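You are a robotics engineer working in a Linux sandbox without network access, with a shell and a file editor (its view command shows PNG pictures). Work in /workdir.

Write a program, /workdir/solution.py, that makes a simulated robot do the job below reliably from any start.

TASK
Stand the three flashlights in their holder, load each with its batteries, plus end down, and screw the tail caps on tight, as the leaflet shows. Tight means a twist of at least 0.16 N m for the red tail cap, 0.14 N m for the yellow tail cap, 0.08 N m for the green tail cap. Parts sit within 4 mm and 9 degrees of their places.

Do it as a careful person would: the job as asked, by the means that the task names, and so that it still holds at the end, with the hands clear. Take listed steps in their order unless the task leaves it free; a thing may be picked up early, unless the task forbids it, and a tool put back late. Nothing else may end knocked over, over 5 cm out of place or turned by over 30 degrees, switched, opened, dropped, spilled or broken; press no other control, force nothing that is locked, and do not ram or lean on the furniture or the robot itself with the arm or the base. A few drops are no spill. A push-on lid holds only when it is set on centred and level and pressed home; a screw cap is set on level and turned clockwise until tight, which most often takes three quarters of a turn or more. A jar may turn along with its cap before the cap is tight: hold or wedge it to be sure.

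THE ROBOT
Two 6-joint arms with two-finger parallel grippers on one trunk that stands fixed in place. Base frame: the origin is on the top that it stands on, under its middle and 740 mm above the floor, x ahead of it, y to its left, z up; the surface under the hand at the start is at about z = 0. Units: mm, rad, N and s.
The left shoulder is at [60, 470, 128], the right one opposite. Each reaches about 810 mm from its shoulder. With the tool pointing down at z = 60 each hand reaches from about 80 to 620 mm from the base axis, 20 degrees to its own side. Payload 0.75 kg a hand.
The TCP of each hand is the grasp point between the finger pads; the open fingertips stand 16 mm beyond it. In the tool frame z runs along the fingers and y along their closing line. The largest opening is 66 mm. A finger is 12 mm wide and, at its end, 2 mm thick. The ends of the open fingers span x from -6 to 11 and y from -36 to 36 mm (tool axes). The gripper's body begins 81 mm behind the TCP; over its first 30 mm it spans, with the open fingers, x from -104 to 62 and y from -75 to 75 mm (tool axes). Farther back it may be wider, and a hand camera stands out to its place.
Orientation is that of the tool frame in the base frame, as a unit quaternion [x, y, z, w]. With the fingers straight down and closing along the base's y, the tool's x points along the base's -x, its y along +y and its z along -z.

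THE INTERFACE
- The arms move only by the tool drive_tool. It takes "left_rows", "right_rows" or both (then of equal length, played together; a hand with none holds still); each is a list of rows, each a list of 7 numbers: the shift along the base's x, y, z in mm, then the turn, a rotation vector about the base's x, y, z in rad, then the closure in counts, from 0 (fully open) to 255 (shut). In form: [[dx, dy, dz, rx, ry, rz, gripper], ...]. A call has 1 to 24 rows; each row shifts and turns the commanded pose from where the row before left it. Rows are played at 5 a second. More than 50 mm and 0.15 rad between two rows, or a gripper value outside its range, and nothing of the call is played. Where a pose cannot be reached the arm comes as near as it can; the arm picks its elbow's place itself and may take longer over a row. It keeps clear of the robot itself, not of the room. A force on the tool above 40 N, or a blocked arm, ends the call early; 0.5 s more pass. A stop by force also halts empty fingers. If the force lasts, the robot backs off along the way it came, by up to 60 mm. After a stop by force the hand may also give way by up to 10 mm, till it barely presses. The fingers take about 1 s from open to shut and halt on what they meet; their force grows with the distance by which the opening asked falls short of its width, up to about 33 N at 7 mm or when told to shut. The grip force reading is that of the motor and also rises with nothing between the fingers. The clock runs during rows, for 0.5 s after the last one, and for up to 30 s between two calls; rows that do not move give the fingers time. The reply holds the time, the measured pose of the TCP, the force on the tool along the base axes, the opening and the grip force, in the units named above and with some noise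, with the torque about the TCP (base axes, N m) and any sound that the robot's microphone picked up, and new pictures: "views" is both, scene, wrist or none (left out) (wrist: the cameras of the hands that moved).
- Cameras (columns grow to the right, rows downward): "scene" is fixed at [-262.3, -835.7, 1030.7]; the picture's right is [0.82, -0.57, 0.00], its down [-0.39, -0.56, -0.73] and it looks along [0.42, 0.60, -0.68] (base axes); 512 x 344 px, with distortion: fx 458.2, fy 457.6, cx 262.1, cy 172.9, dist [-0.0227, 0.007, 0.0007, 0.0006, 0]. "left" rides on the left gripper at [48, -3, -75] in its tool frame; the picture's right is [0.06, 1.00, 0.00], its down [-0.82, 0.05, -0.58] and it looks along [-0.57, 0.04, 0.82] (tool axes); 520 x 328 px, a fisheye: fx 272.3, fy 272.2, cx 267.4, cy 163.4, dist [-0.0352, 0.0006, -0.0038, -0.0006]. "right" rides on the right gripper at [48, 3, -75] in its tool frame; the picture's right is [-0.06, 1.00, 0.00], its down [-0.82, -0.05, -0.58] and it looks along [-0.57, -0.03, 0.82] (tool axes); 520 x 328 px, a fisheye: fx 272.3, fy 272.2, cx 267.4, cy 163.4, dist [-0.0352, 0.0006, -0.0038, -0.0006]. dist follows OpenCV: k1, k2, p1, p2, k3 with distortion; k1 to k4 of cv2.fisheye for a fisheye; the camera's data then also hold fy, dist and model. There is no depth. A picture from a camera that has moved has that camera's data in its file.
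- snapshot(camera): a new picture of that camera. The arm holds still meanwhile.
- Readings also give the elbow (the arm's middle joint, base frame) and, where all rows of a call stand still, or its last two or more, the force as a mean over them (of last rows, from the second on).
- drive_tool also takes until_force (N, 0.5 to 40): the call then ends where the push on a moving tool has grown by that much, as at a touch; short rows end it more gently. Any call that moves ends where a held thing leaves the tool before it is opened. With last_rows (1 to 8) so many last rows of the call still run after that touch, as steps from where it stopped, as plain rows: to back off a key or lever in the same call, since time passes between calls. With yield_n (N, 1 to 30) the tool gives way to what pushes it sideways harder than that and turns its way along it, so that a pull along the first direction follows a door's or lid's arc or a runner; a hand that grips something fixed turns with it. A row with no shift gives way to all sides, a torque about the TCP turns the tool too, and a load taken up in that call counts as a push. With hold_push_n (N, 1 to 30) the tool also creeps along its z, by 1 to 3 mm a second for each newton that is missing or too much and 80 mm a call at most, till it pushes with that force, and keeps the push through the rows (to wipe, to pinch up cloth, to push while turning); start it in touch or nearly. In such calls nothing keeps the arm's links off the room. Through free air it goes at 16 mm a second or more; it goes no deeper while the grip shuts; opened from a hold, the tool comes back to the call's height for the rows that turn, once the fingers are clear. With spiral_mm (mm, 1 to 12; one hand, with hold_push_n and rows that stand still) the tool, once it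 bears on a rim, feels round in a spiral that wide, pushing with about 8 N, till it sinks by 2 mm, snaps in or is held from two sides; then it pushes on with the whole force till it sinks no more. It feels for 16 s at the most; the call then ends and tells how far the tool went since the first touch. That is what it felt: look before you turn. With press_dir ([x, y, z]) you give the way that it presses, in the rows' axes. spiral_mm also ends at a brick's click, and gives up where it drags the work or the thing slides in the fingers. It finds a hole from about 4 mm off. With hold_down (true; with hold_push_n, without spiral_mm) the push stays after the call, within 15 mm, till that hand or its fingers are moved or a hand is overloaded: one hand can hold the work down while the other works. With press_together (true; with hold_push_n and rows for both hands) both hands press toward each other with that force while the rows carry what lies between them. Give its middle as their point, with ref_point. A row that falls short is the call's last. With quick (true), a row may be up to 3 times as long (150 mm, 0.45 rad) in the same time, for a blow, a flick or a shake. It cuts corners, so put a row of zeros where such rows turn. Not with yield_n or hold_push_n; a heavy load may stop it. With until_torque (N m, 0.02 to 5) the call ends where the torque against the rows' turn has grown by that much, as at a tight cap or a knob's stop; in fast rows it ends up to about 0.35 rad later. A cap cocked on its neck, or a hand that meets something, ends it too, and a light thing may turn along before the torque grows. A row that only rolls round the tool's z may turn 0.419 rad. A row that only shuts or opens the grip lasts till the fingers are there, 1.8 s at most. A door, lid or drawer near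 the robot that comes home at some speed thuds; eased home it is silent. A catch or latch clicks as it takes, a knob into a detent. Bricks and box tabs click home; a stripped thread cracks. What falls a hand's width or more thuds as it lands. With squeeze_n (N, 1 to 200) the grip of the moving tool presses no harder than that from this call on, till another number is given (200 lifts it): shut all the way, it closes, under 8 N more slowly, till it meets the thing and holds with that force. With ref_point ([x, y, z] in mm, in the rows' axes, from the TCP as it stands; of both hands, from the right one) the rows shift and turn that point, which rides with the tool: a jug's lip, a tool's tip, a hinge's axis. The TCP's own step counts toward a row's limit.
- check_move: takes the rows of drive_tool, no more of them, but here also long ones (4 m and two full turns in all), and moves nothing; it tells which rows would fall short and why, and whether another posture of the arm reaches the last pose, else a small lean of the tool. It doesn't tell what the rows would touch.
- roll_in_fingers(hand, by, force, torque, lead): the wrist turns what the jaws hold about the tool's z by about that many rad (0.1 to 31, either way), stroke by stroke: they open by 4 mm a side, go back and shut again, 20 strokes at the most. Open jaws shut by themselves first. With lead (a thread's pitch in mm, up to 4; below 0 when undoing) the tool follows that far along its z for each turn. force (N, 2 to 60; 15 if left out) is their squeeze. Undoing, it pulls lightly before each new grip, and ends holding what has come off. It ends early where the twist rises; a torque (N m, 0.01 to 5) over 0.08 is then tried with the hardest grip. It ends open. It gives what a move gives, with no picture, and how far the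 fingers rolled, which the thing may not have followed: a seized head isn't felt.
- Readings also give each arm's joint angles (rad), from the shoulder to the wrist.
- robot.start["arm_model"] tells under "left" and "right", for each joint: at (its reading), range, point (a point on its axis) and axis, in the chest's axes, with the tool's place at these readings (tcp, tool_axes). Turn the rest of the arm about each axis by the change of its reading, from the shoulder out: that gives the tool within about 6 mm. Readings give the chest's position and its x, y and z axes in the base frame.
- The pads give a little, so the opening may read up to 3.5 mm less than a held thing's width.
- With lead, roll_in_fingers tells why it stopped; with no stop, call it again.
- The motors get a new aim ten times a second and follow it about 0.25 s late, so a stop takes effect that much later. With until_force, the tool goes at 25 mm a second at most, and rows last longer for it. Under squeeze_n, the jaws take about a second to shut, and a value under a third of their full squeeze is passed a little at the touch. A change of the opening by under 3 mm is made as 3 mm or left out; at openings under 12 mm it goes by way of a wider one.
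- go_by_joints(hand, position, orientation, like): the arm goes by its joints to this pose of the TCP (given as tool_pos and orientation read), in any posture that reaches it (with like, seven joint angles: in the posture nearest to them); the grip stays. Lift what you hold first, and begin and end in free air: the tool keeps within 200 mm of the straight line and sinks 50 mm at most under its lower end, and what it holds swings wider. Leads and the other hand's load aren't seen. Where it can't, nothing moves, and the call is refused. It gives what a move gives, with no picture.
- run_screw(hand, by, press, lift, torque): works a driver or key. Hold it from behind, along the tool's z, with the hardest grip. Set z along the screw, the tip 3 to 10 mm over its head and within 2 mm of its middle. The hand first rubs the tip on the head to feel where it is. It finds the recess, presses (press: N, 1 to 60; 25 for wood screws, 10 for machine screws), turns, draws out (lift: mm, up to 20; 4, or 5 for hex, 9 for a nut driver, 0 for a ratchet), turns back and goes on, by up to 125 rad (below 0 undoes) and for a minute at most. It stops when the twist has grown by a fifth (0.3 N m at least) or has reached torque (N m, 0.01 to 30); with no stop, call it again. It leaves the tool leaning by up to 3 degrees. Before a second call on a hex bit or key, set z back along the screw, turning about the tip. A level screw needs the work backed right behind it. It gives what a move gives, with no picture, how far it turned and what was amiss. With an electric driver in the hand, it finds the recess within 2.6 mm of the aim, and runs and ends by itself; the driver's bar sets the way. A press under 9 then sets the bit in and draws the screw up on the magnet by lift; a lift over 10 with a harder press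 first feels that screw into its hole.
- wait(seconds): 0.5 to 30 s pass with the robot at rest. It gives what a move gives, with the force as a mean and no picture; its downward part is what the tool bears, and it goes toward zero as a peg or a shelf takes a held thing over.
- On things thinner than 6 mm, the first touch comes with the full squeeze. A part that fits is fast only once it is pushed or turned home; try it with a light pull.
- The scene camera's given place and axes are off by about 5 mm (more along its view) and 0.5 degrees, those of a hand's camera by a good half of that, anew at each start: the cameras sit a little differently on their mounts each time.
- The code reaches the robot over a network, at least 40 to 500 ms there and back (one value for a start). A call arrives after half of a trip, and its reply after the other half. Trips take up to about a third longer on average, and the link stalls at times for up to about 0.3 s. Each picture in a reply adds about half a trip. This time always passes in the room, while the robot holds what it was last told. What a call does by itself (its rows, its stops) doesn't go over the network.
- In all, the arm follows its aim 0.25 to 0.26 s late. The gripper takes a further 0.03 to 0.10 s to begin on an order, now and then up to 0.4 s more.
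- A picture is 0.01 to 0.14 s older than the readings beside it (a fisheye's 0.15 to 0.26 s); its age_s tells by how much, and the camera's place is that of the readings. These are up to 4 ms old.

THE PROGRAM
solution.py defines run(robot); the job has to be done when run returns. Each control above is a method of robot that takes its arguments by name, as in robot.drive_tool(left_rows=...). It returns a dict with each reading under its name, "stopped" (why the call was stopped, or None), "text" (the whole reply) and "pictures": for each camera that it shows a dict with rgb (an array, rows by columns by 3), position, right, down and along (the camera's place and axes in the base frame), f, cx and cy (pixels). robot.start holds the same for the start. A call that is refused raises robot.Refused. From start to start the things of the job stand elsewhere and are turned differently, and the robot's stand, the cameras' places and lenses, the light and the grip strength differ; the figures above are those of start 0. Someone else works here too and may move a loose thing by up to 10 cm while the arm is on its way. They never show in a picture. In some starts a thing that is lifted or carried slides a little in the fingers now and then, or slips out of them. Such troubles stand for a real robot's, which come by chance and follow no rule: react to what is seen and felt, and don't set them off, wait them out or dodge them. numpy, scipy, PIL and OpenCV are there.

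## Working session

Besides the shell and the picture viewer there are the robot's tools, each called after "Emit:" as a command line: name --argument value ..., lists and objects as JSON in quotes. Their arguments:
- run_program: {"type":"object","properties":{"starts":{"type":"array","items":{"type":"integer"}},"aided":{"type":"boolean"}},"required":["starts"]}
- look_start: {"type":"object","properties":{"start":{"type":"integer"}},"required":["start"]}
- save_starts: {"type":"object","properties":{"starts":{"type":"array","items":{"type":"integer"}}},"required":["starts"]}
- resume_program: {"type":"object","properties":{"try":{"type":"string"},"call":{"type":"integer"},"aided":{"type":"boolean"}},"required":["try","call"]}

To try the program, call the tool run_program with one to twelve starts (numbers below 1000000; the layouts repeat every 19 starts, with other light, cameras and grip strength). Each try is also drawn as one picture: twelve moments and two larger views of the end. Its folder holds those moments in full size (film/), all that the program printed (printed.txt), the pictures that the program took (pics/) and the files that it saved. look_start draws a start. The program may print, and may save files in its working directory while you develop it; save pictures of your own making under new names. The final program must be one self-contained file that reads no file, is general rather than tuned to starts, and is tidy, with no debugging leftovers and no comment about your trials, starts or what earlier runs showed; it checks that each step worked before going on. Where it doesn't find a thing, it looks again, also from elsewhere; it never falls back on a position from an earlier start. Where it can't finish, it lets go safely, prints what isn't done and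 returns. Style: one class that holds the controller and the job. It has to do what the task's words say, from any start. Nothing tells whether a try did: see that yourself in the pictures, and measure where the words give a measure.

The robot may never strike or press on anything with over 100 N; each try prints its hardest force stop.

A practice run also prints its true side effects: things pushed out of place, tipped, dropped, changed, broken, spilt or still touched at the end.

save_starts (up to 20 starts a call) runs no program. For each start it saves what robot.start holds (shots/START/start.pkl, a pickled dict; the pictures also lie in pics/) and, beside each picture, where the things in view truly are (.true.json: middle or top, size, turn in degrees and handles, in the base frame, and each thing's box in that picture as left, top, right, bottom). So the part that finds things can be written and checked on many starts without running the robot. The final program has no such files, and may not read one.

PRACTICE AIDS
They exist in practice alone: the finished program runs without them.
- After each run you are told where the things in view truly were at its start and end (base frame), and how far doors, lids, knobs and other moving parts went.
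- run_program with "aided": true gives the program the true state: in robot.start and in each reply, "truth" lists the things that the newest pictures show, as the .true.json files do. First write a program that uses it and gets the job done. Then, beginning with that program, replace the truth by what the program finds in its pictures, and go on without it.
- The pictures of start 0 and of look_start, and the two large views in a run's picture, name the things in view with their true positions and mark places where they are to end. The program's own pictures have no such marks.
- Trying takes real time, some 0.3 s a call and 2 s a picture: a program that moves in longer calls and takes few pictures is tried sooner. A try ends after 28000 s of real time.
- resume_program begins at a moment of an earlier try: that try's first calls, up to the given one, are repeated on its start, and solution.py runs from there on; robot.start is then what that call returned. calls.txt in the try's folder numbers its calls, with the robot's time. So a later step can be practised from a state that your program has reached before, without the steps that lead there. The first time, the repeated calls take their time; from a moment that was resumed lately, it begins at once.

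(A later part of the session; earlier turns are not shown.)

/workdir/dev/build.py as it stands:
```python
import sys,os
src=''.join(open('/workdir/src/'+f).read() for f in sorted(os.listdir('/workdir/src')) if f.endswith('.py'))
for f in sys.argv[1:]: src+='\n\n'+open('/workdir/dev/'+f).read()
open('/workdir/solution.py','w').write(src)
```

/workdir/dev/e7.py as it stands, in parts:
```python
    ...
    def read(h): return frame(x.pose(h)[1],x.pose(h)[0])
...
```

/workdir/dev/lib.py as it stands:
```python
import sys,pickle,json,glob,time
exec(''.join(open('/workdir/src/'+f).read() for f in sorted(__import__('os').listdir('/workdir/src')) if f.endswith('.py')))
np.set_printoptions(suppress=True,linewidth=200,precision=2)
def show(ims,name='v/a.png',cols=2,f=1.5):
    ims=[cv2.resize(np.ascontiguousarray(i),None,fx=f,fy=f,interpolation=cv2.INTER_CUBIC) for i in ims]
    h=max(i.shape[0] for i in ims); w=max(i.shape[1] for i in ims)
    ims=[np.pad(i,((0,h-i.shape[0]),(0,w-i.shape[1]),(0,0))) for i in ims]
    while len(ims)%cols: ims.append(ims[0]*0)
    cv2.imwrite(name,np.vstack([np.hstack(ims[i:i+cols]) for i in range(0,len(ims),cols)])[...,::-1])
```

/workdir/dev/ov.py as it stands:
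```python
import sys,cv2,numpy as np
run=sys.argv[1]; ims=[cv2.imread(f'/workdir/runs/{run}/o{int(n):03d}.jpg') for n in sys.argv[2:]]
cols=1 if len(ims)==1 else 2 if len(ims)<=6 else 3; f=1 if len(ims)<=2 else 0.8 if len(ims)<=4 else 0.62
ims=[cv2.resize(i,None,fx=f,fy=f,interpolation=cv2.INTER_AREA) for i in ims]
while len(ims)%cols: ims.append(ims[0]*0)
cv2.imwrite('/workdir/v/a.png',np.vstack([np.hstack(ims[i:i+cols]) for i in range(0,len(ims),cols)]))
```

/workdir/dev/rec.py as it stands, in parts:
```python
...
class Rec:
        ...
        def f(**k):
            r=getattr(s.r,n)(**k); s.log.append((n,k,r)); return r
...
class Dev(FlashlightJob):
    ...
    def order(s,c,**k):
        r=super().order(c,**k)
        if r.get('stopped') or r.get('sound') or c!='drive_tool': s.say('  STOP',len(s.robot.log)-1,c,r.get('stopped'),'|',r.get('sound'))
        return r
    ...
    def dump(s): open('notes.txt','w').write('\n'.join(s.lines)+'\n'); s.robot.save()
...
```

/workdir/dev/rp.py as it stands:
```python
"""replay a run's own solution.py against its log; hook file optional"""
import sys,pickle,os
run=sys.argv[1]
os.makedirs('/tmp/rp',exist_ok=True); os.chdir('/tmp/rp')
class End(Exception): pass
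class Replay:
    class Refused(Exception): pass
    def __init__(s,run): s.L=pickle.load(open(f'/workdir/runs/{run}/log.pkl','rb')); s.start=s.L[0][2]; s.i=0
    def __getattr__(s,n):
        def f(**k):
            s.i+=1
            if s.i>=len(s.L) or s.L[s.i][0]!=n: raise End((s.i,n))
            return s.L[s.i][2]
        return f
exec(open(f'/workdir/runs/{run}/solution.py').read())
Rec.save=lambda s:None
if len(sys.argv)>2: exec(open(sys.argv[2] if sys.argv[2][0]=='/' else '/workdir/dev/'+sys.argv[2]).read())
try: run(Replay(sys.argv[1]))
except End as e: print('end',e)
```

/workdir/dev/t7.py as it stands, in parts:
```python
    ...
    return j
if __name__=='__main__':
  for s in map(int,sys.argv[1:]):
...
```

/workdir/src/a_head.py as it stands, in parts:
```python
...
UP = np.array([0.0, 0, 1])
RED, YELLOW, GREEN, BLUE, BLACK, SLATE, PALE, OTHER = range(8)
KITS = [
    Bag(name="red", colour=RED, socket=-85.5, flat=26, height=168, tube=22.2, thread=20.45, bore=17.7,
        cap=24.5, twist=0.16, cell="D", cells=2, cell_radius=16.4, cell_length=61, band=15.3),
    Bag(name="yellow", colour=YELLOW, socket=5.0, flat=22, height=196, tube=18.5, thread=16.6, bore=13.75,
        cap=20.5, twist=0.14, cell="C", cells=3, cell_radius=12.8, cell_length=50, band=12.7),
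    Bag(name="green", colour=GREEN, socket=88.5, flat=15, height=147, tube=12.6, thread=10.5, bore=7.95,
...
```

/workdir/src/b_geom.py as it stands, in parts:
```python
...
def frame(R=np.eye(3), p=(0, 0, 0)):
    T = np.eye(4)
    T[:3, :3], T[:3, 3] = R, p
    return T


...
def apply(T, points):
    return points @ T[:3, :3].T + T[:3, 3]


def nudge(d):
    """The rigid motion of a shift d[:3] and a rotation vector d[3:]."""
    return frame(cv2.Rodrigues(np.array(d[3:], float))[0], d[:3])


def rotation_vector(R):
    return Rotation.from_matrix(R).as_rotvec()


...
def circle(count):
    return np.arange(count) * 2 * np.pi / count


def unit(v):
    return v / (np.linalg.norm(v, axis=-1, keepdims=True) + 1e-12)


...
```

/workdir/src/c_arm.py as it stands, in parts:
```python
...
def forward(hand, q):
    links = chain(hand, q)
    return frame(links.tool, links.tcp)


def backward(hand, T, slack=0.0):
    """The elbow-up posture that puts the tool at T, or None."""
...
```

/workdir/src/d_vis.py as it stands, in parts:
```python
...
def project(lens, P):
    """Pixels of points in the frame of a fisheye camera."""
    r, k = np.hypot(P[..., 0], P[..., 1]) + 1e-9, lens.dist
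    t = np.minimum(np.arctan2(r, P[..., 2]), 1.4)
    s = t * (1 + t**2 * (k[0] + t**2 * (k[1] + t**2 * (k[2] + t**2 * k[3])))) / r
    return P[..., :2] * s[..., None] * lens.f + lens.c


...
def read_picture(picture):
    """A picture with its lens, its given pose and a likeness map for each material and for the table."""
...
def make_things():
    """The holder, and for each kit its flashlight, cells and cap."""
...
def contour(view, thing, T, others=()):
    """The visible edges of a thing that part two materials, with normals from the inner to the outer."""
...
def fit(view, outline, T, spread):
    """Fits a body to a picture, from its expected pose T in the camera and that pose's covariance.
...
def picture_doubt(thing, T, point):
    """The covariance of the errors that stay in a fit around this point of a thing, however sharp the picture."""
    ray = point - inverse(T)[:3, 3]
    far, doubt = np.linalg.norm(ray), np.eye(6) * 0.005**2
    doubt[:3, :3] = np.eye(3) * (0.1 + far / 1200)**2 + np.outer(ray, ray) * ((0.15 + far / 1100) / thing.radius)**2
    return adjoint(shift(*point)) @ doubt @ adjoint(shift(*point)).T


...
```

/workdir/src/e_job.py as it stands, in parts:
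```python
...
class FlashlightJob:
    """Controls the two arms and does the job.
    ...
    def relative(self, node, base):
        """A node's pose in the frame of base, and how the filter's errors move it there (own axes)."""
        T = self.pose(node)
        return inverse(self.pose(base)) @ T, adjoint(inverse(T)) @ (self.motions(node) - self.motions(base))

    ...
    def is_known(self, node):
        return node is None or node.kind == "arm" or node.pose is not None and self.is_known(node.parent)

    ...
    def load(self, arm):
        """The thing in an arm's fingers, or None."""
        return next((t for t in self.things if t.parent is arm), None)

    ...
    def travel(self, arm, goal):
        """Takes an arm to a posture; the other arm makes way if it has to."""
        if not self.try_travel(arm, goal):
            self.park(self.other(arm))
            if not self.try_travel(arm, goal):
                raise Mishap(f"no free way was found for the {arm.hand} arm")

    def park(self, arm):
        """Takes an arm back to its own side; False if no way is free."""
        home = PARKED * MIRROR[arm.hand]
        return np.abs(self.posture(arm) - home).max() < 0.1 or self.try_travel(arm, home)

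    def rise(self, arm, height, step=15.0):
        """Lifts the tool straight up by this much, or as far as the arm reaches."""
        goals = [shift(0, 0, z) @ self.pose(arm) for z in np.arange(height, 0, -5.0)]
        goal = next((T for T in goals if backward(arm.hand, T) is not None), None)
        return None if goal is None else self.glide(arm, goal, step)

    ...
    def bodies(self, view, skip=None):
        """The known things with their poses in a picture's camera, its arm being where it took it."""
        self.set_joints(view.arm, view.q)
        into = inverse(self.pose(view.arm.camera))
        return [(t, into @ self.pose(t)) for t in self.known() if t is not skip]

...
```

```bash
cd /workdir && cat > dev/x3.py <<'E'
def run(robot):
    j=Dev(Rec(robot)); a=j.arms[1]
    j.rise(a,100); j.rise(j.arms[0],100); j.park(j.arms[0])
    j.travel(a,np.array([0.6,-0.25,1.45,0.5,0.65,-0.4]))
    c=backward('right',a.command,.5)
    def go(dc,rows=1):
        nonlocal c
        R=[]
        for k in range(rows):
            c=c+dc/rows; T=forward('right',c)
            R.append([*(T[:3,3]-a.command[:3,3]),*rotation_vector(T[:3,:3]@a.command[:3,:3].T),0]); a.command=T
        q0=a.q; j.order('drive_tool',right_rows=[[float(x) for x in r] for r in R]); return 1000*(a.q-q0),1000*(c-a.q)
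    for k,st in ((2,.003),(1,.005),(4,.002),(3,.002),(0,.0015)):
        out=[];oth=[]
        for s in [1]*13+[-1]*13:
            dq,lag=go(np.eye(6)[k]*s*st); out.append('%.1f/%.0f'%(dq[k],lag[k])); oth.append(np.abs(np.delete(dq,k)).max())
        print('J',k,' '.join(out),'other',round(max(oth),1))
    for n,rows in ((.02,1),(.02,4),(.02,12),(.06,2),(.06,12)):
        out=[]
        for s in (1,1,-1,-1):
            dq,lag=go(np.eye(6)[2]*s*n,rows); q0=a.q; j.order('wait',seconds=1.5); out.append('%.1f/%.0f(%.1f)'%(dq[2],lag[2],1000*(a.q-q0)[2]))
        print('E',n,rows,' '.join(out))
    j.dump()
E
python dev/build.py rec.py x3.py
```

```text
(no output)
```

Emit:
run_program --starts '[7,2]'

```text
start 7: the program ran to its end; ended at 209 s after 174 calls; force stops 0; side effects: none; picture: runs/016_start7/film.png
truly, at the start (base frame, mm): flashlight holder middle [233.0, -14.0, 14.0], turned 99.0 degrees; red flashlight middle [364.0, -57.0, 84.0], turned -178.0 degrees; d cell middle [258.0, 239.0, 22.0], turned -88.0 degrees; d cell middle [260.0, 179.0, 22.0], turned -88.0 degrees; yellow flashlight middle [339.0, 393.0, 98.0], turned -106.0 degrees; c cell middle [401.0, -266.0, 18.0], turned -120.0 degrees; c cell middle [375.0, -310.0, 18.0], turned -120.0 degrees; c cell middle [349.0, -355.0, 18.0], turned -120.0 degrees; green flashlight middle [154.0, 273.0, 73.0], turned -50.0 degrees; penlight cell middle [256.0, 328.0, 12.0], turned -88.0 degrees; penlight cell middle [257.0, 288.0, 12.0], turned -88.0 degrees; red tail cap middle [387.0, 33.0, 12.0], turned -163.0 degrees; yellow tail cap middle [79.0, -134.0, 12.0], turned -28.0 degrees; green tail cap middle [375.0, -126.0, 12.0], turned -11.0 degrees; battery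 rest middle [258.0, 248.0, 4.0], turned -88.0 degrees; flashlight leaflet middle [624.0, -31.0, 133.0], turned -101.0 degrees
truly, at the end (base frame, mm): flashlight holder middle [233.0, -14.0, 14.0], turned 99.0 degrees; red flashlight middle [364.0, -57.0, 84.0], turned -178.0 degrees; d cell middle [258.0, 239.0, 22.0], turned -88.0 degrees; d cell middle [260.0, 179.0, 22.0], turned -88.0 degrees; yellow flashlight middle [339.0, 393.0, 98.0], turned -106.0 degrees; c cell middle [401.0, -266.0, 18.0], turned -120.0 degrees; c cell middle [375.0, -310.0, 18.0], turned -120.0 degrees; c cell middle [349.0, -355.0, 18.0], turned -120.0 degrees; green flashlight middle [154.0, 273.0, 73.0], turned -50.0 degrees; penlight cell middle [256.0, 328.0, 12.0], turned -88.0 degrees; penlight cell middle [257.0, 288.0, 12.0], turned -88.0 degrees; red tail cap middle [387.0, 33.0, 12.0], turned -163.0 degrees; yellow tail cap middle [79.0, -134.0, 12.0], turned -28.0 degrees; green tail cap middle [375.0, -126.0, 12.0], turned -11.0 degrees; side plate middle [315.0, 535.0, 50.0], turned 0.0 degrees; door plate middle [315.0, 585.0, 50.0], turned 0.0 degrees
J 2 7.3/31 3.0/31 0.5/34 6.8/30 7.2/26 2.6/26 1.7/28 5.1/25 4.9/24 1.5/25 -2.7/31 6.5/27 8.2/22 -1.2/20 0.1/17 -0.4/15 -0.9/13 -1.8/11 -3.2/12 -3.2/12 -6.0/15 -2.6/14 0.7/11 -7.7/15 -1.3/14 -1.4/12 other 14.6
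J 1 -1.1/-23 -0.2/-17 0.0/-12 0.2/-8 2.2/-5 2.1/-2 6.3/-3 9.4/-8 0.8/-3 3.5/-2 7.2/-4 5.4/-5 2.9/-2 0.3/-8 0.7/-13 -0.0/-18 -0.1/-23 -0.2/-28 -0.0/-33 -0.7/-37 -4.5/-38 -1.8/-41 -5.0/-41 -11.5/-35 -1.5/-38 -7.8/-35 other 14.8
J 4 -2.6/-22 -0.7/-20 3.0/-21 -0.7/-18 8.1/-24 0.4/-22 -2.2/-18 0.2/-16 2.8/-17 5.9/-21 0.6/-20 0.7/-18 0.5/-17 -0.2/-19 -2.4/-18 2.4/-23 0.5/-25 0.8/-28 0.1/-30 -8.7/-23 0.5/-26 -1.2/-27 0.9/-30 0.1/-32 -2.3/-31 -9.4/-24 other 14.2
J 3 -4.5/-34 -0.3/-31 0.0/-29 -0.8/-27 1.6/-26 -0.8/-23 -0.8/-21 17.5/-36 9.5/-44 -4.5/-37 -4.6/-31 2.0/-31 -0.1/-28 -1.2/-29 2.7/-34 3.9/-40 0.2/-42 0.7/-45 2.9/-50 -0.1/-52 -4.6/-49 -24.5/-26 -0.6/-28 -0.8/-29 -0.5/-31 5.2/-38 other 13.2
J 0 -1.2/16 2.0/16 2.4/15 0.1/16 0.2/17 -0.1/19 1.6/19 1.3/19 4.4/16 1.6/16 2.1/15 -0.6/18 2.8/16 0.3/14 -1.2/14 0.2/12 -0.2/11 0.7/9 -4.5/12 -0.9/11 -5.2/15 -0.5/14 -1.9/14 -3.3/16 0.5/14 -3.6/16 other 20.0
E 0.02 1 19.2/25(0.8) 16.1/28(2.4) -12.1/17(0.8) -14.4/11(-5.2)
E 0.02 4 4.1/32(3.6) 20.4/28(2.8) -10.6/16(0.9) -19.2/14(-3.2)
E 0.02 12 11.6/26(-0.8) 25.8/21(3.1) -19.0/17(-2.3) -17.5/16(-1.4)
E 0.06 2 47.7/30(5.0) 57.0/28(1.0) -39.6/7(-1.7) -60.2/9(-3.5)
E 0.06 12 40.7/31(2.0) 63.5/26(-0.1) -46.4/12(-1.9) -58.5/13(-3.4)

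start 2: the program ran to its end; ended at 257 s after 174 calls; force stops 0; side effects: none; picture: runs/016_start2/film.png
truly, at the start (base frame, mm): flashlight holder middle [310.0, -28.0, 14.0], turned -89.0 degrees; red flashlight middle [446.0, -83.0, 84.0], turned -178.0 degrees; d cell middle [268.0, 211.0, 22.0], turned -88.0 degrees; d cell middle [270.0, 152.0, 22.0], turned -88.0 degrees; yellow flashlight middle [459.0, 238.0, 98.0], turned -127.0 degrees; c cell middle [166.0, -231.0, 18.0], turned -113.0 degrees; c cell middle [146.0, -278.0, 18.0], turned -113.0 degrees; c cell middle [126.0, -326.0, 18.0], turned -113.0 degrees; green flashlight middle [446.0, 73.0, 73.0], turned -131.0 degrees; penlight cell middle [265.0, 300.0, 12.0], turned -88.0 degrees; penlight cell middle [266.0, 261.0, 12.0], turned -88.0 degrees; red tail cap middle [99.0, 232.0, 12.0], turned 48.0 degrees; yellow tail cap middle [192.0, -31.0, 12.0], turned 40.0 degrees; green tail cap middle [418.0, -298.0, 12.0], turned 36.0 degrees; battery rest middle [268.0, 221.0, 4.0], turned -88.0 degrees; flashlight leaflet middle [629.0, -41.0, 133.0], turned -93.0 degrees
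truly, at the end (base frame, mm): flashlight holder middle [310.0, -28.0, 14.0], turned -89.0 degrees; red flashlight middle [446.0, -83.0, 84.0], turned -178.0 degrees; d cell middle [268.0, 211.0, 22.0], turned -88.0 degrees; d cell middle [270.0, 152.0, 22.0], turned -88.0 degrees; yellow flashlight middle [459.0, 238.0, 98.0], turned -127.0 degrees; c cell middle [166.0, -231.0, 18.0], turned -113.0 degrees; c cell middle [146.0, -278.0, 18.0], turned -113.0 degrees; c cell middle [126.0, -326.0, 18.0], turned -113.0 degrees; green flashlight middle [446.0, 73.0, 73.0], turned -131.0 degrees; penlight cell middle [265.0, 300.0, 12.0], turned -88.0 degrees; penlight cell middle [266.0, 261.0, 12.0], turned -88.0 degrees; red tail cap middle [99.0, 232.0, 12.0], turned 48.0 degrees; yellow tail cap middle [192.0, -31.0, 12.0], turned 40.0 degrees; green tail cap middle [418.0, -298.0, 12.0], turned 36.0 degrees; side plate middle [315.0, 535.0, 50.0], turned 0.0 degrees; door plate middle [315.0, 585.0, 50.0], turned 0.0 degrees
J 2 8.5/26 5.6/23 2.9/23 2.8/24 1.5/25 3.3/25 1.0/27 2.2/28 2.0/29 6.6/25 1.3/27 5.1/25 9.7/18 1.8/13 -2.2/12 -5.7/15 -5.7/18 -3.8/19 -5.9/22 1.5/17 -5.9/20 -2.8/20 0.8/16 -1.6/15 -4.8/16 -7.1/20 other 28.5
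J 1 -1.3/-19 0.9/-15 0.3/-10 -0.4/-5 5.6/-5 0.2/-0 7.0/-2 4.5/-2 3.9/-1 4.9/-1 5.5/-1 8.2/-4 3.4/-3 1.5/-9 -0.5/-14 -0.1/-19 -0.2/-24 0.4/-29 -0.7/-33 -2.3/-36 -5.9/-35 -9.4/-31 -3.0/-33 -3.3/-34 -5.2/-34 -4.1/-35 other 11.5
J 4 -0.7/-17 0.1/-16 0.9/-14 4.3/-17 4.0/-19 0.9/-18 -0.3/-15 15.1/-28 -2.7/-24 0.7/-22 -1.1/-19 1.7/-19 -0.1/-17 -0.1/-19 -1.0/-20 1.4/-23 -0.5/-25 0.7/-27 0.4/-30 1.6/-33 -2.5/-33 0.8/-36 -15.2/-22 0.1/-25 0.7/-27 1.4/-31 other 11.3
J 3 0.4/-44 -0.3/-42 12.2/-52 -0.3/-50 -1.9/-46 -0.5/-43 -0.5/-41 -0.7/-38 -0.1/-36 -9.3/-25 -1.3/-21 29.7/-49 0.7/-48 0.7/-50 0.7/-53 -27.7/-27 4.6/-34 3.5/-39 8.5/-50 -5.7/-46 5.2/-54 -19.7/-36 6.0/-44 3.4/-49 -0.0/-51 -2.9/-50 other 17.1
J 0 1.3/17 -0.4/19 0.2/20 5.8/16 0.5/17 1.6/17 1.0/17 0.4/18 2.3/17 -0.0/19 4.0/16 1.8/16 3.6/14 0.3/12 -2.9/14 0.2/12 -6.4/17 -1.7/17 -0.4/16 -0.2/15 -0.8/14 0.4/12 -4.1/15 -0.3/13 -0.9/13 -1.9/13 other 15.7
E 0.02 1 18.5/24(3.6) 18.7/21(-0.7) -13.5/16(-3.2) -15.6/14(-7.5)
E 0.02 4 17.2/25(0.0) 12.1/33(3.8) -8.0/17(-1.0) -18.8/17(-2.1)
E 0.02 12 9.9/29(1.0) 22.8/25(-0.1) -11.7/17(-2.7) -21.2/21(-0.4)
E 0.06 2 53.7/27(0.7) 56.5/30(3.2) -48.8/16(-1.7) -54.5/12(-3.7)
E 0.06 12 50.0/26(2.8) 62.3/20(2.7) -60.7/18(-0.7) -57.7/17(-3.7)
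```

```bash
cd /workdir && cat > /tmp/a.py <<'E'
import sys,pickle
exec(open('/workdir/dev/lib.py').read())
np.set_printoptions(suppress=True,linewidth=220,precision=1,floatmode='fixed',sign=' ')
log=pickle.load(open(f'/workdir/runs/016_start2/log.pkl','rb'))
def tool(r,h): return frame(Rotation.from_quat(r[h+'_orientation']).as_matrix(),r[h+'_tool_pos'])
h='right'; print(log[90][2]['text'][:900])
q0=backward(h,tool(log[83][2],h),.5); j0=np.array(log[83][2]['right_joint angles'])
for i in range(83,110):
    r=log[i][2]; q=backward(h,tool(r,h),.5)
    print(i,1000*(q-q0),(1000*(np.array(r['right_joint angles'])-j0)).round().astype(int),r['right_tool_pos'])
E
python /tmp/a.py
```

```text
time: 113.9
left_tool_pos: [269.2, 491.7, 352.6]
left_orientation: [-0.05, 0.997, -0.003, 0.059]
left_contact_force: [0.6, 0.0, 0.9]
left_moment: [0.03, 0.02, 0.04]
left_opening: 66.0
left_finger_force: 0.2
left_joint angles: [-0.117, -0.473, 0.0, 1.6, 0.016, 1.899, -0.012]
left_elbow: [-22.9, 460.0, 422.0]
right_tool_pos: [397.2, -170.7, 504.0]
right_orientation: [-0.31, 0.709, 0.308, 0.553]
right_contact_force: [0.6, -0.2, -1.3]
right_moment: [0.12, -0.09, 0.0]
right_opening: 66.0
right_finger_force: 0.1
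right_joint angles: [0.581, -0.253, 0.0, 1.447, 0.557, 0.667, -0.429]
right_elbow: [46.1, -478.9, 432.9]
right joints allow a turn about the tool's z of: [3.491, -2.618]
chest position: [-0.1, -0.1, 127.9]
chest axes: [[1.0, 0.0, 0.0], [0.0, 1.0, 0.0], [0.0, 0.0, 1.0]]
83 [ 0.0  0.0  0.0  0.0  0.0  0.0] [ 0  0  0  0  0  0  0] [397.9, -171.2, 503.7]
84 [-0.1 -0.2 -0.5 -0.3  0.7  0.5] [ 0  0  0  0  0  0  0] [397.8, -171.3, 503.9]
85 [-0.1 -1.3  5.6 11.9 -6.5 -1.0] [ 0  0  0  5  9 -7  0] [397.6, -170.6, 503.5]
86 [-0.2 -1.4  5.1 11.6 -5.9 -0.5] [ 0  0  0  5 10 -7  0] [397.5, -170.7, 503.7]
87 [ 0.7 -1.6  5.5  9.7 -7.3 -0.7] [ 0  0  0  5  7 -7  0] [397.5, -170.6, 503.7]
88 [ 0.9 -1.7  5.3  9.1 -7.1 -0.1] [ 2  0  0  5  7 -8  0] [397.4, -170.6, 503.8]
89 [ 1.1 -1.9  5.0  8.6 -6.9  0.5] [ 2  0  0  5  7 -8  0] [397.3, -170.6, 503.9]
90 [  1.8  -3.2   7.2   8.0 -10.3   8.0] [ 2 -2  0  5  7 -8  9] [397.2, -170.7, 504.0]
91 [ 1.7 -3.5  7.1  7.9 -9.9  8.1] [ 2 -2  0  5  5 -8  9] [397.1, -170.8, 504.1]
92 [ 6.7 -2.2  4.9 -1.4 -9.2 18.0] [ 6 -2  0  5 -2 -7 17] [396.5, -169.6, 503.9]
93 [ 7.2 -2.4  4.0 -2.7 -8.5 19.4] [ 6 -2  0  3 -2 -7 17] [396.3, -169.6, 504.2]
94 [ 3.8 -3.8  5.6 27.0 -9.0  2.3] [ 4 -2  0  3 28 -7  0] [394.7, -168.8, 506.0]
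95 [ 3.4 -4.1  6.3 27.7 -9.1  1.6] [ 4 -2  0  5 28 -7  0] [394.7, -168.9, 505.9]
96 [ 3.1 -4.4  6.9 28.4 -9.3  0.9] [ 2 -2  0  5 28 -7  0] [394.7, -169.0, 505.8]
97 [ 2.8 -4.7  7.5 29.1 -9.4  0.2] [ 2 -4  0  5 28 -8  0] [394.7, -169.1, 505.7]
98 [  6.1  -5.5   8.7   1.4 -11.6  14.3] [ 4 -4  0  5  3 -8 12] [395.9, -170.2, 504.2]
99 [ 6.0 -5.1  7.3  6.0 -9.2 13.7] [ 6 -4  0  5  7 -8 12] [395.4, -169.8, 504.5]
100 [ 5.2 -5.1  7.1  9.5 -8.6 12.0] [ 6 -4  0  5  9 -8 10] [395.3, -169.8, 504.7]
101 [ 2.8 -5.0  7.0 18.0 -7.1  4.0] [ 4 -4  0  5 14 -8  5] [395.2, -169.9, 505.0]
102 [  4.8  -6.4   9.4  12.3 -11.5   8.1] [ 4 -4  0  7 14 -8  5] [395.2, -170.0, 504.9]
103 [  3.9  -6.9  10.9  17.5 -12.4  -6.8] [ 2 -4  0  7 17 -8 -7] [395.1, -170.0, 504.9]
104 [  5.3  -5.9   9.5  -2.2 -11.2  10.0] [ 4 -6  0  8 -2 -8  9] [396.3, -170.8, 503.7]
105 [  4.9  -5.7   9.5   3.9 -10.9   4.2] [ 4 -6  0  8  3 -8  5] [396.0, -170.4, 503.9]
106 [  4.3  -6.1  10.1   7.3 -10.7   2.4] [ 4 -6  0  8  5 -8  3] [395.8, -170.4, 504.0]
107 [  4.0  -6.0   9.3   7.2 -10.0   2.6] [ 4 -6  0  8  5 -8  3] [395.8, -170.5, 504.2]
108 [ 2.3 -6.6  8.0  4.4 -4.5 -2.4] [ 4 -6  0  5 -2 -3  3] [395.7, -171.3, 504.0]
109 [ 3.6 -6.3  4.8 -3.4 -2.1  4.3] [ 4 -6  0  3 -4 -1  3] [395.6, -171.4, 504.4]
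```

```bash
cd /workdir && cat > dev/x3.py <<'E'
def run(robot):
    j=Dev(Rec(robot)); a=j.arms[1]
    j.rise(a,100); j.rise(j.arms[0],100); j.park(j.arms[0])
    j.travel(a,np.array([0.6,-0.25,1.45,0.5,0.65,-0.4]))
    c=backward('right',a.command,.5)
    def go(dc):
        nonlocal c
        c=c+dc; T=forward('right',c); q0=a.q
        j.order('go_by_joints',hand='right',position=T[:3,3].tolist(),orientation=Rotation.from_matrix(T[:3,:3]).as_quat().tolist()); return 1000*(a.q-q0),1000*(c-a.q)
    print(go(np.zeros(6)),j.reading['text'][:200]); t=j.reading['time']
    for k,st in ((2,.003),(4,.002),(3,.002),(0,.0015)):
        out=[];oth=[]
        for s in [1]*9+[-1]*9:
            dq,lag=go(np.eye(6)[k]*s*st); out.append('%.1f/%.0f'%(dq[k],lag[k])); oth.append(np.abs(np.delete(dq,k)).max())
        print('J',k,' '.join(out),'other',round(max(oth),1),j.reading['time']-t); t=j.reading['time']
    j.dump()
E
python dev/build.py rec.py x3.py
```

```text
(no output)
```

Emit:
run_program --starts '[2]' --aided true

```text
start 2: the program ran to its end; ended at 98 s after 77 calls; force stops 0; side effects: none; picture: runs/017_start2/film.png
truly, at the start (base frame, mm): flashlight holder middle [310.0, -28.0, 14.0], turned -89.0 degrees; red flashlight middle [446.0, -83.0, 84.0], turned -178.0 degrees; d cell middle [268.0, 211.0, 22.0], turned -88.0 degrees; d cell middle [270.0, 152.0, 22.0], turned -88.0 degrees; yellow flashlight middle [459.0, 238.0, 98.0], turned -127.0 degrees; c cell middle [166.0, -231.0, 18.0], turned -113.0 degrees; c cell middle [146.0, -278.0, 18.0], turned -113.0 degrees; c cell middle [126.0, -326.0, 18.0], turned -113.0 degrees; green flashlight middle [446.0, 73.0, 73.0], turned -131.0 degrees; penlight cell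 middle [265.0, 300.0, 12.0], turned -88.0 degrees; penlight cell middle [266.0, 261.0, 12.0], turned -88.0 degrees; red tail cap middle [99.0, 232.0, 12.0], turned 48.0 degrees; yellow tail cap middle [192.0, -31.0, 12.0], turned 40.0 degrees; green tail cap middle [418.0, -298.0, 12.0], turned 36.0 degrees; battery rest middle [268.0, 221.0, 4.0], turned -88.0 degrees; flashlight leaflet middle [629.0, -41.0, 133.0], turned -93.0 degrees
truly, at the end (base frame, mm): flashlight holder middle [310.0, -28.0, 14.0], turned -89.0 degrees; red flashlight middle [446.0, -83.0, 84.0], turned -178.0 degrees; d cell middle [268.0, 211.0, 22.0], turned -88.0 degrees; d cell middle [270.0, 152.0, 22.0], turned -88.0 degrees; yellow flashlight middle [459.0, 238.0, 98.0], turned -127.0 degrees; c cell middle [166.0, -231.0, 18.0], turned -113.0 degrees; c cell middle [146.0, -278.0, 18.0], turned -113.0 degrees; c cell middle [126.0, -326.0, 18.0], turned -113.0 degrees; green flashlight middle [446.0, 73.0, 73.0], turned -131.0 degrees; penlight cell middle [265.0, 300.0, 12.0], turned -88.0 degrees; penlight cell middle [266.0, 261.0, 12.0], turned -88.0 degrees; red tail cap middle [99.0, 232.0, 12.0], turned 48.0 degrees; yellow tail cap middle [192.0, -31.0, 12.0], turned 40.0 degrees; green tail cap middle [418.0, -298.0, 12.0], turned 36.0 degrees; side plate middle [315.0, 535.0, 50.0], turned 0.0 degrees; door plate middle [315.0, 585.0, 50.0], turned 0.0 degrees
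(array([  8.2,  -5.1,  30.8, -29. , -18. ,  17. ]), array([  3.2, -31.6,   3.6,  -3.2, -13.2,   2.4])) time: 15.7
left_tool_pos: [270.5, 491.5, 352.0]
left_orientation: [-0.05, 0.997, -0.002, 0.052]
left_contact_force: [3.3, 0.7, 2.9]
left_moment: [-0.02, 0.08, 0.0]
left_opening: 66.0
left_finger_force
J 2 6.7/-0 5.2/-2 3.3/-3 6.2/-6 -1.5/-1 7.4/-6 0.6/-3 3.5/-4 4.7/-5 0.7/-9 -0.5/-12 -4.2/-10 -1.4/-12 -4.0/-11 -1.7/-12 -1.4/-14 -3.7/-13 -2.5/-14 other 20.5 20.3
J 4 2.7/-3 -1.3/0 0.9/1 -1.2/4 0.8/6 4.6/3 -0.2/5 12.5/-5 -3.0/-0 -0.5/-2 1.3/-5 1.3/-8 -7.0/-3 -0.0/-5 -0.7/-7 0.8/-10 -3.6/-8 1.1/-11 other 8.6 20.5
J 3 -1.6/4 13.5/-7 4.6/-10 0.7/-8 -3.2/-3 0.0/-1 5.5/-5 0.4/-3 -0.5/-1 0.4/-3 2.2/-7 0.4/-10 -3.7/-8 -19.9/10 1.6/6 1.6/3 -2.5/3 4.1/-3 other 16.8 20.5
J 0 0.2/2 1.2/3 3.1/1 1.6/1 5.1/-3 -0.6/-1 -1.4/2 0.9/3 4.3/0 0.2/-2 -0.8/-2 -0.5/-3 -4.3/-0 -1.7/-0 -2.6/1 -0.1/-1 0.0/-2 -1.4/-2 other 14.4 20.400000000000006
```

```bash
cd /workdir && cat > /tmp/a.py <<'E'
import sys,pickle
exec(open('/workdir/dev/lib.py').read())
np.set_printoptions(suppress=True,linewidth=220,precision=1,floatmode='fixed',sign=' ')
log=pickle.load(open(f'/workdir/runs/017_start2/log.pkl','rb'))
def tool(r,h): return frame(Rotation.from_quat(r[h+'_orientation']).as_matrix(),r[h+'_tool_pos'])
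h='right'
for i in range(42,78):
    k,r=log[i][1:]; C=frame(Rotation.from_quat(k['orientation']).as_matrix(),k['position']); T=tool(r,h)
    q=backward(h,T,.5); c=backward(h,C,.5)
    print(i,1000*(q-c),T[:3,3]-C[:3,3],1000*rotation_vector(C[:3,:3].T@T[:3,:3]))
E
python /tmp/a.py
```

```text
42 [-0.1 16.9  3.6 -4.4 12.4 -1.2] [  4.6   3.6 -11.6] [-2.1 32.0  1.3]
43 [-0.0 16.4  4.4  7.1  5.4 -6.1] [ 4.2  4.3 -9.9] [-5.7 23.1  5.7]
44 [-1.1 16.3  5.4  9.7  5.1 -9.1] [  4.4   4.1 -10.1] [-6.0 23.0  5.2]
45 [-1.4 16.0  6.0  8.4  5.0 -9.8] [  4.5   3.9 -10.3] [-4.9 23.4  3.7]
46 [-0.9 15.8  6.3  3.2  4.6 -8.3] [  4.8   3.6 -10.6] [-2.4 24.5  1.0]
47 [-0.9 15.8  6.3  1.2  4.6 -8.3] [  4.9   3.5 -10.7] [-1.2 25.0 -0.6]
48 [-1.0 15.5  6.9  4.7  4.1 -6.1] [  4.7   3.6 -10.5] [-2.7 23.8  4.6]
49 [-1.3 15.3  7.0  3.2  4.2 -6.5] [  4.9   3.4 -10.6] [-1.6 24.3  3.0]
50 [-1.1 15.1  6.8  0.6  4.4 -5.9] [  4.9   3.2 -10.6] [-0.5 24.8  1.4]
51 [-1.4 15.0  7.0  3.0  4.6 -6.3] [  4.8   3.3 -10.5] [-1.6 24.3  3.0]
52 [-1.6 14.5  7.9  7.3  3.6 -8.8] [  4.5   3.4 -10.3] [-3.3 22.7  4.0]
53 [-1.9 14.3  8.0  9.7  3.7 -9.3] [  4.3   3.5 -10.2] [-4.5 22.3  5.6]
54 [-1.0 14.7  6.5  8.0  5.0 -5.1] [  4.1   3.7 -10.0] [-5.0 22.9  7.8]
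55 [ -0.0  15.2   4.8 -10.0   6.1  11.7] [  5.1   2.8 -10.6] [  3.6  27.1   9.5]
56 [ 0.6 14.3  7.0 -6.4  2.3  8.9] [  4.9   3.0 -10.4] [  2.5  24.1   9.9]
57 [-0.2 15.2  4.8 -2.8  6.3  7.0] [  4.6   3.3 -10.3] [-0.4 25.6 10.7]
58 [ 0.8 14.8  5.2 -3.2  4.0  2.3] [ 4.5  3.4 -9.9] [-0.3 23.6  5.4]
59 [-1.0 13.8  6.1  2.8  2.6 -2.5] [ 4.4  3.1 -9.2] [-1.4 20.6  5.7]
60 [-2.3 13.3  7.2  3.0  1.9 -2.7] [ 4.8  2.6 -9.4] [  0.1  20.5   6.0]
61 [-2.6 13.3  7.6  1.8  1.3 -4.8] [ 5.0  2.4 -9.5] [  1.3  20.5   3.2]
62 [-1.0 14.1  9.2 -1.2 -3.8 -3.1] [ 5.6  2.8 -9.9] [  3.3  19.0   2.9]
63 [-0.9 13.7  9.9 -3.3 -4.8 -1.1] [  5.7   2.6 -10.0] [  4.8  18.9   3.2]
64 [  2.7  14.2   9.2 -10.8  -5.3   6.6] [  5.4   3.3 -10.2] [  5.7  20.2   4.1]
65 [ 0.6 13.7  7.4 -7.6  6.2  1.3] [  4.4   3.0 -11.0] [  1.4  27.8   1.2]
66 [-2.3 13.9  7.2 -4.4  6.4 -3.6] [  5.1   2.3 -10.8] [ 2.3 26.9 -0.5]
67 [-2.9 14.2  5.9 -7.5  7.4  1.4] [  5.4   1.9 -10.7] [  4.3  27.6   1.8]
68 [-0.1 12.6  9.1 -8.8  3.0  6.5] [  4.8   2.4 -10.8] [  4.0  25.6   5.8]
69 [ 1.6 12.5  8.5 -9.5  3.6  7.4] [  4.2   2.9 -10.6] [  2.6  25.7   5.4]
70 [ 2.3 12.6  8.2 -7.3  3.1  8.0] [  3.9   3.3 -10.3] [  0.8  24.6   7.7]
71 [ 3.3 12.6  8.2 -6.5  3.3  7.2] [  3.5   3.7 -10.3] [-0.6 24.7  7.4]
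72 [ 0.5 12.6  7.8  1.1  3.3 -0.8] [ 3.8  3.3 -9.7] [-2.1 22.3  5.8]
73 [ 0.3 12.6  7.3  5.7  4.5 -3.6] [ 3.3  3.6 -9.4] [-5.0 21.8  6.7]
74 [-0.8 13.2  6.2  5.3  5.1 -3.4] [ 3.8  3.3 -9.3] [-3.9 21.9  6.6]
75 [ 0.6 12.9  7.0 -9.2  3.9  5.6] [  4.5   2.6 -10.1] [  3.2  24.8   3.9]
76 [ 2.1 12.9  7.0 -9.2  3.9  5.6] [  4.1   3.1 -10.1] [  1.8  24.9   3.6]
77 [ 2.2 12.9  6.7 -4.7  4.6  3.0] [ 3.6  3.5 -9.9] [-1.1 24.4  4.4]
```

```bash
cd /workdir && grep -A8 "LINE C cell 1" runs/015_start2/notes.txt | cut -d'#' -f1 | cut -c1-200; python dev/ov.py 015_start2 109 111 115 116
```

```text
LINE C cell 1
 105 c365 r tip [11.8 3.5 21. ] sd [1. 1.2 1.7] lean [ 2.4 -0.5] err [-0. -2. -2.] tilt 177 C10.52/6 C1+0.54/2 <  
 106 c366 l tip [ 9.3 2.3 22.3] sd [0.6 1.3 0.8] lean [5.4 3.4] err [-1.3 -1.4 -0.9] tilt 177 yl0.82/8 C10.65/2 C1+0.83/1 <  
 107 c369 r tip [-0.1 -3.6 11.1] sd [0.6 1.1 0.9] lean [-1.5 -2.3] err [-1.7 -2.8 -1.9] tilt 175 yl0.00/0 yl+0.00/0 C10.41/20 C1+0.51/2 < g3.0,-2.9 t0.7,-0.2  
 108 c370 l tip [-0.7 -3.8 11.6] sd [0.4 1.1 0.5] lean [-1.2 -1.9] err [-2.1 -2.9 -1.4] tilt 175 yl0.75/2 C10.82/3 <  
 109 c372 r tip [-0. -3. 4.] sd [0.5 1.1 0.7] lean [-0.4 -0.5] err [-2.1 -2.5 -2. ] tilt 177 yl0.00/0 yl+0.13/2 C10.37/3 C1+0.54/0 < g0.3,1.2  
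 110 c373 l tip [ 0.3 -3. 3.8] sd [0.4 1.1 0.6] lean [-0.4 -0.3] err [-1.7 -2.4 -1.2] tilt 177 yl0.78/2 C10.79/2 <  
 111 c380 r tip [-0.3 -3.1 1.9] sd [0.4 1.1 0.9] lean [ 0.1 -0.4] err [-2.2 -3.5 -2.1] tilt 178 yl0.00/0 yl+0.22/1 C10.41/3 C1+0.53/0 < t2.1,-4.0 t0.6,-2.5 t1.8,2.7 t0.5,2.9 t1.0,2.6 t0.4,-0.8  
 112 c381 l tip [-0.5 -3.1 2. ] sd [0.4 1. 0.6] lean [ 0.1 -0.2] err [-2.4 -3.5 -2. ] tilt 177 yl0.63/3 yl+0.63/1 C10.81/1 <  
```

View /workdir/v/a.png

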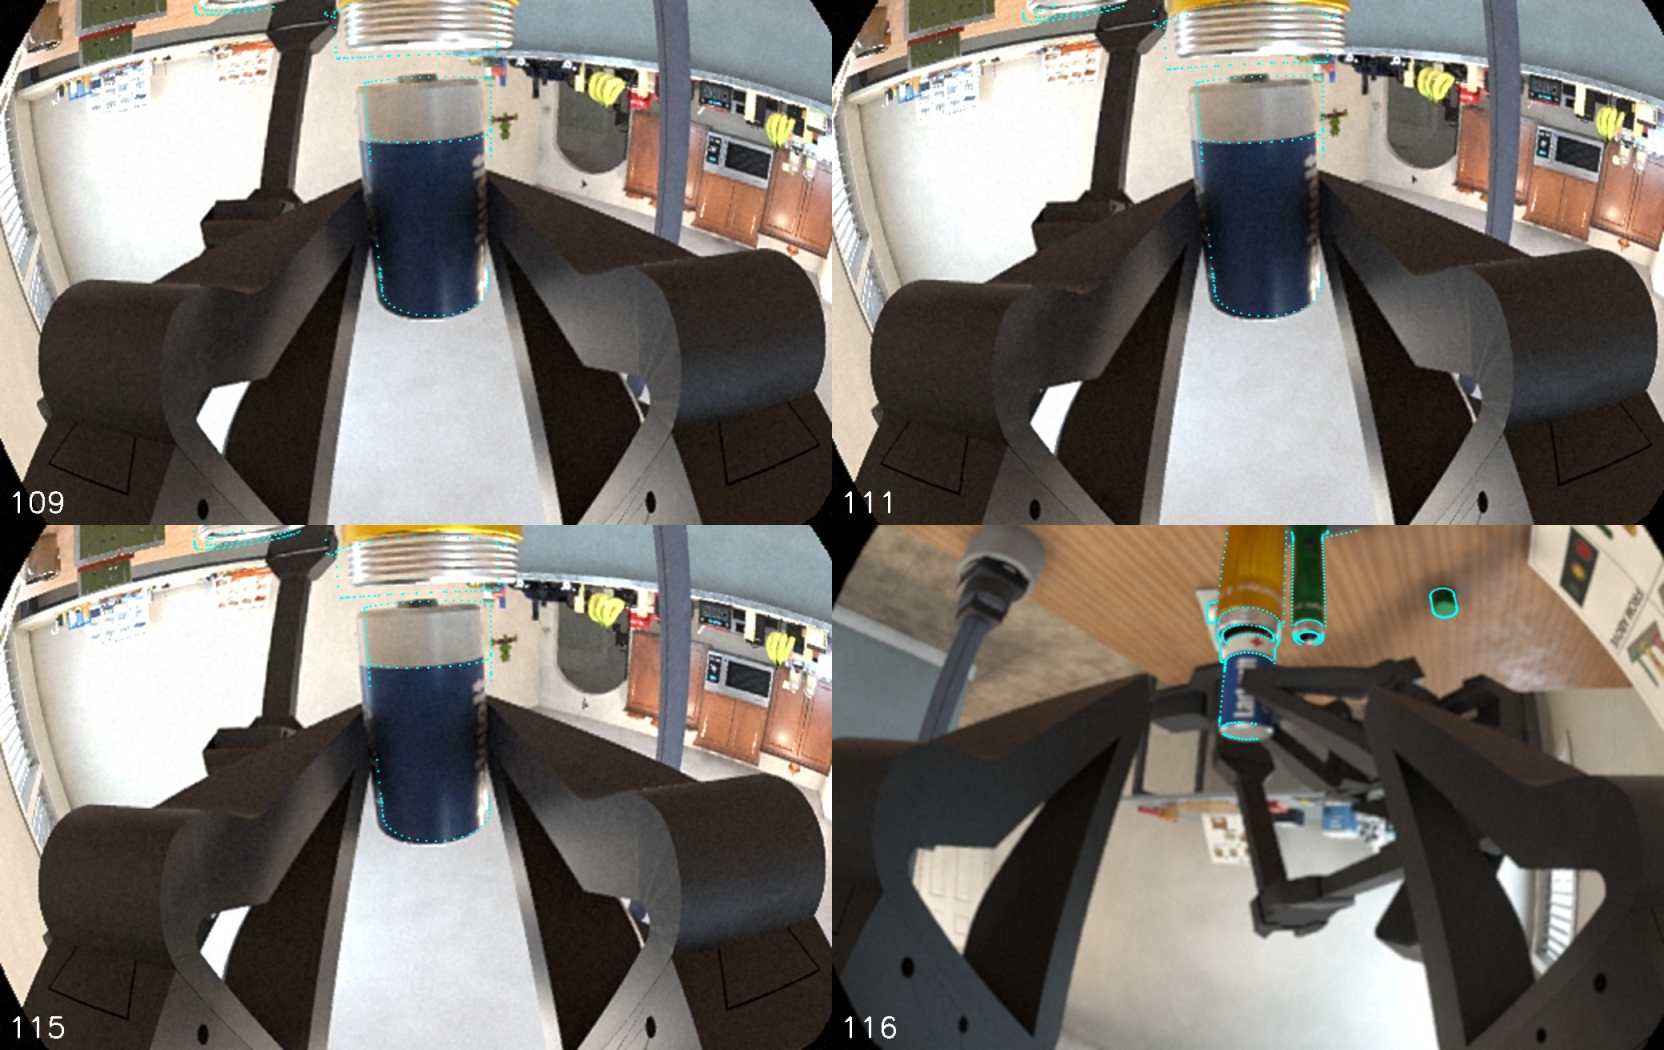

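```bash
cd /workdir && cat > dev/grab.py <<'E'
_f=FlashlightJob.follow; CASES=[]
def f(s,v,w=()):
    for t in w:
        if s.is_known(t):
            others=s.bodies(v,t); T,H=s.relative(t,v.arm.camera); ix=lambda x:[i for i,y in enumerate(s.things) if y is x][0]
            CASES.append(dict(run=sys.argv[1],n=s.n+1,pic=v.picture,clear=v.clear.astype(np.uint8),thing=ix(t),T=T,spread=H@s.cov@H.T,others=[(ix(a),b) for a,b in others],
              held=t.parent is not None and t.parent.kind=='arm',own=t.parent is v.arm,full=[k.name for k in KITS if all(c.done for c in s.things if c.kit is k and c.kind=='cell')],
              hidden=[ix(c) for c in s.things if c.kind=='cell' and c.done]))
    return _f(s,v,w)
FlashlightJob.follow=f
cv2.imwrite=lambda *a:None
import atexit; atexit.register(lambda:pickle.dump(CASES,open(f'/workdir/dev/cases_{sys.argv[1]}.pkl','wb')))
E
export OMP_NUM_THREADS=1 OPENBLAS_NUM_THREADS=1; (python dev/rp.py 015_start2 grab.py & python dev/rp.py 015_start9 grab.py; wait; python dev/rp.py 015_start7 grab.py) 2>&1 | tail -5; ls -la dev/cases*
```

```text
Mishap the yellow flashlight is not seen where it was expected
Mishap the yellow flashlight is not seen where it was expected
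Mishap the D cell 2 is not seen where it was expected
-rw-r--r-- 1 agent agent 110497519 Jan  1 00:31 dev/cases_015_start2.pkl
-rw-r--r-- 1 agent agent  42210335 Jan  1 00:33 dev/cases_015_start7.pkl
-rw-r--r-- 1 agent agent 101745419 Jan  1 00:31 dev/cases_015_start9.pkl
```

```bash
cd /workdir && cat > dev/bench.py <<'E'
from lib import *
from collections import defaultdict
TH=make_things(); rng=np.random.default_rng(0)
def prep(c):
    v=read_picture(c['pic']); v.clear=c['clear'].astype(np.float32); t=TH[c['thing']]
    for L in TH:
        if L.kind=='light': L.parts[-1].material=PALE if L.kit.name in c['full'] else BLACK
    return v,t,[(TH[i],T) for i,T in c['others'] if i not in c['hidden']]
def one(c,d=0):
    v,t,o=prep(c); T=c['T']; sp=c['spread']+np.diag([1e-2]*3+[1e-6]*3)
    if d: T=T@nudge(np.concatenate([rng.normal(size=3)*d,np.zeros(3)])); sp=sp+np.diag([d*d]*3+[0]*3)
    return v,t,fit(v,lambda P:contour(v,t,P,o),T,1.5*sp+picture_doubt(t,T,UP*t.length/2))
def crop(v,t,r,c,size=300):
    uv=r.edge.uv; lo,hi=uv.min(0),uv.max(0); m=(lo+hi)/2; h=max((hi-lo).max()/2+10,25); f=size/2/h
    M=np.array([[f,0,size/2-f*m[0]],[0,f,size/2-f*m[1]]]); im=cv2.warpAffine(v.picture['rgb'],M,(size,size),flags=cv2.INTER_CUBIC)
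    P=project(v.lens,apply(r.pose,r.edge.points))
    for u,b in zip(P@M[:,:2].T+M[:,2],r.borne): cv2.circle(im,tuple(np.round(u*16).astype(int)),16,(0,255,0) if b else (255,0,255),-1,cv2.LINE_AA,4)
    cv2.putText(im,f"{c['run'][-1]}/{c['n']} {r.support:.2f}",(4,size-6),0,0.6,(255,255,0),2); return im
if __name__=='__main__':
    C=[c for f in sorted(glob.glob('/workdir/dev/cases_*.pkl')) for c in pickle.load(open(f,'rb'))]
    G=defaultdict(list)
    for c in C:
        t=TH[c['thing']]; far=np.linalg.norm(apply(c['T'],UP*t.length))
        key=(t.kind,'own' if c['own'] else 'held' if c['held'] else 'near' if far<130 else 'far')
        v,t,r=one(c); _,_,r2=one(c,1.2)
        if r is None or r2 is None: continue
        p=r.edge.points.mean(0); a,b=apply(r.pose,p),apply(r2.pose,p); e=a-b; ray=unit(a)
        G[key].append((r.support,r2.support,np.linalg.norm(e-ray*(e@ray)),abs(e@ray),c,r))
    for k,L in sorted(G.items()):
        A=np.array([x[:4] for x in L]); print(k,len(L),'sup 5/25/50%',np.percentile(A[:,0],[5,25,50]),'pert',np.percentile(A[:,1],[5,25,50]),'lat 50/90/98',np.percentile(A[:,2],[50,90,98]),'depth',np.percentile(A[:,3],[50,90]))
    ims=[]
    for k in [tuple(a.split(',')) for a in sys.argv[1:]]:
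        L=sorted(G[k],key=lambda x:min(x[0],x[1]))
        for x in L[:len(L)//2][::max(1,len(L)//12)][:6]: ims.append(crop(prep(x[4])[0],TH[x[4]['thing']],x[5],x[4]))
    if ims: show(ims,'/workdir/v/a.png',6,1)
E
cd dev; time python bench.py cell,own light,near light,far
```

```text
('cell', 'far') 20 sup 5/25/50% [0.52 0.66 0.7 ] pert [0.54 0.65 0.69] lat 50/90/98 [0.02 0.23 1.04] depth [0.05 0.36]
('cell', 'held') 59 sup 5/25/50% [0.58 0.72 0.79] pert [0.58 0.72 0.79] lat 50/90/98 [0.02 0.09 0.52] depth [0.07 0.46]
('cell', 'near') 10 sup 5/25/50% [0.5  0.63 0.71] pert [0.51 0.64 0.68] lat 50/90/98 [0.01 0.12 0.14] depth [0.02 0.12]
('cell', 'own') 69 sup 5/25/50% [0.39 0.46 0.55] pert [0.39 0.46 0.54] lat 50/90/98 [0.02 1.66 2.42] depth [0.03 0.34]
('holder', 'far') 57 sup 5/25/50% [0.57 0.72 0.79] pert [0.57 0.72 0.79] lat 50/90/98 [0.03 0.11 0.17] depth [0.14 0.49]
('light', 'far') 91 sup 5/25/50% [0.52 0.71 0.82] pert [0.55 0.71 0.82] lat 50/90/98 [0.03 0.09 0.35] depth [0.28 1.09]
('light', 'near') 98 sup 5/25/50% [0.32 0.52 0.65] pert [0.3  0.52 0.65] lat 50/90/98 [0.01 0.19 0.96] depth [0.06 0.88]
('light', 'own') 78 sup 5/25/50% [0.59 0.68 0.75] pert [0.58 0.69 0.75] lat 50/90/98 [0.02 0.11 1.17] depth [0.02 0.15]
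real	0m59.613s
user	1m4.889s
sys	0m0.420s
```

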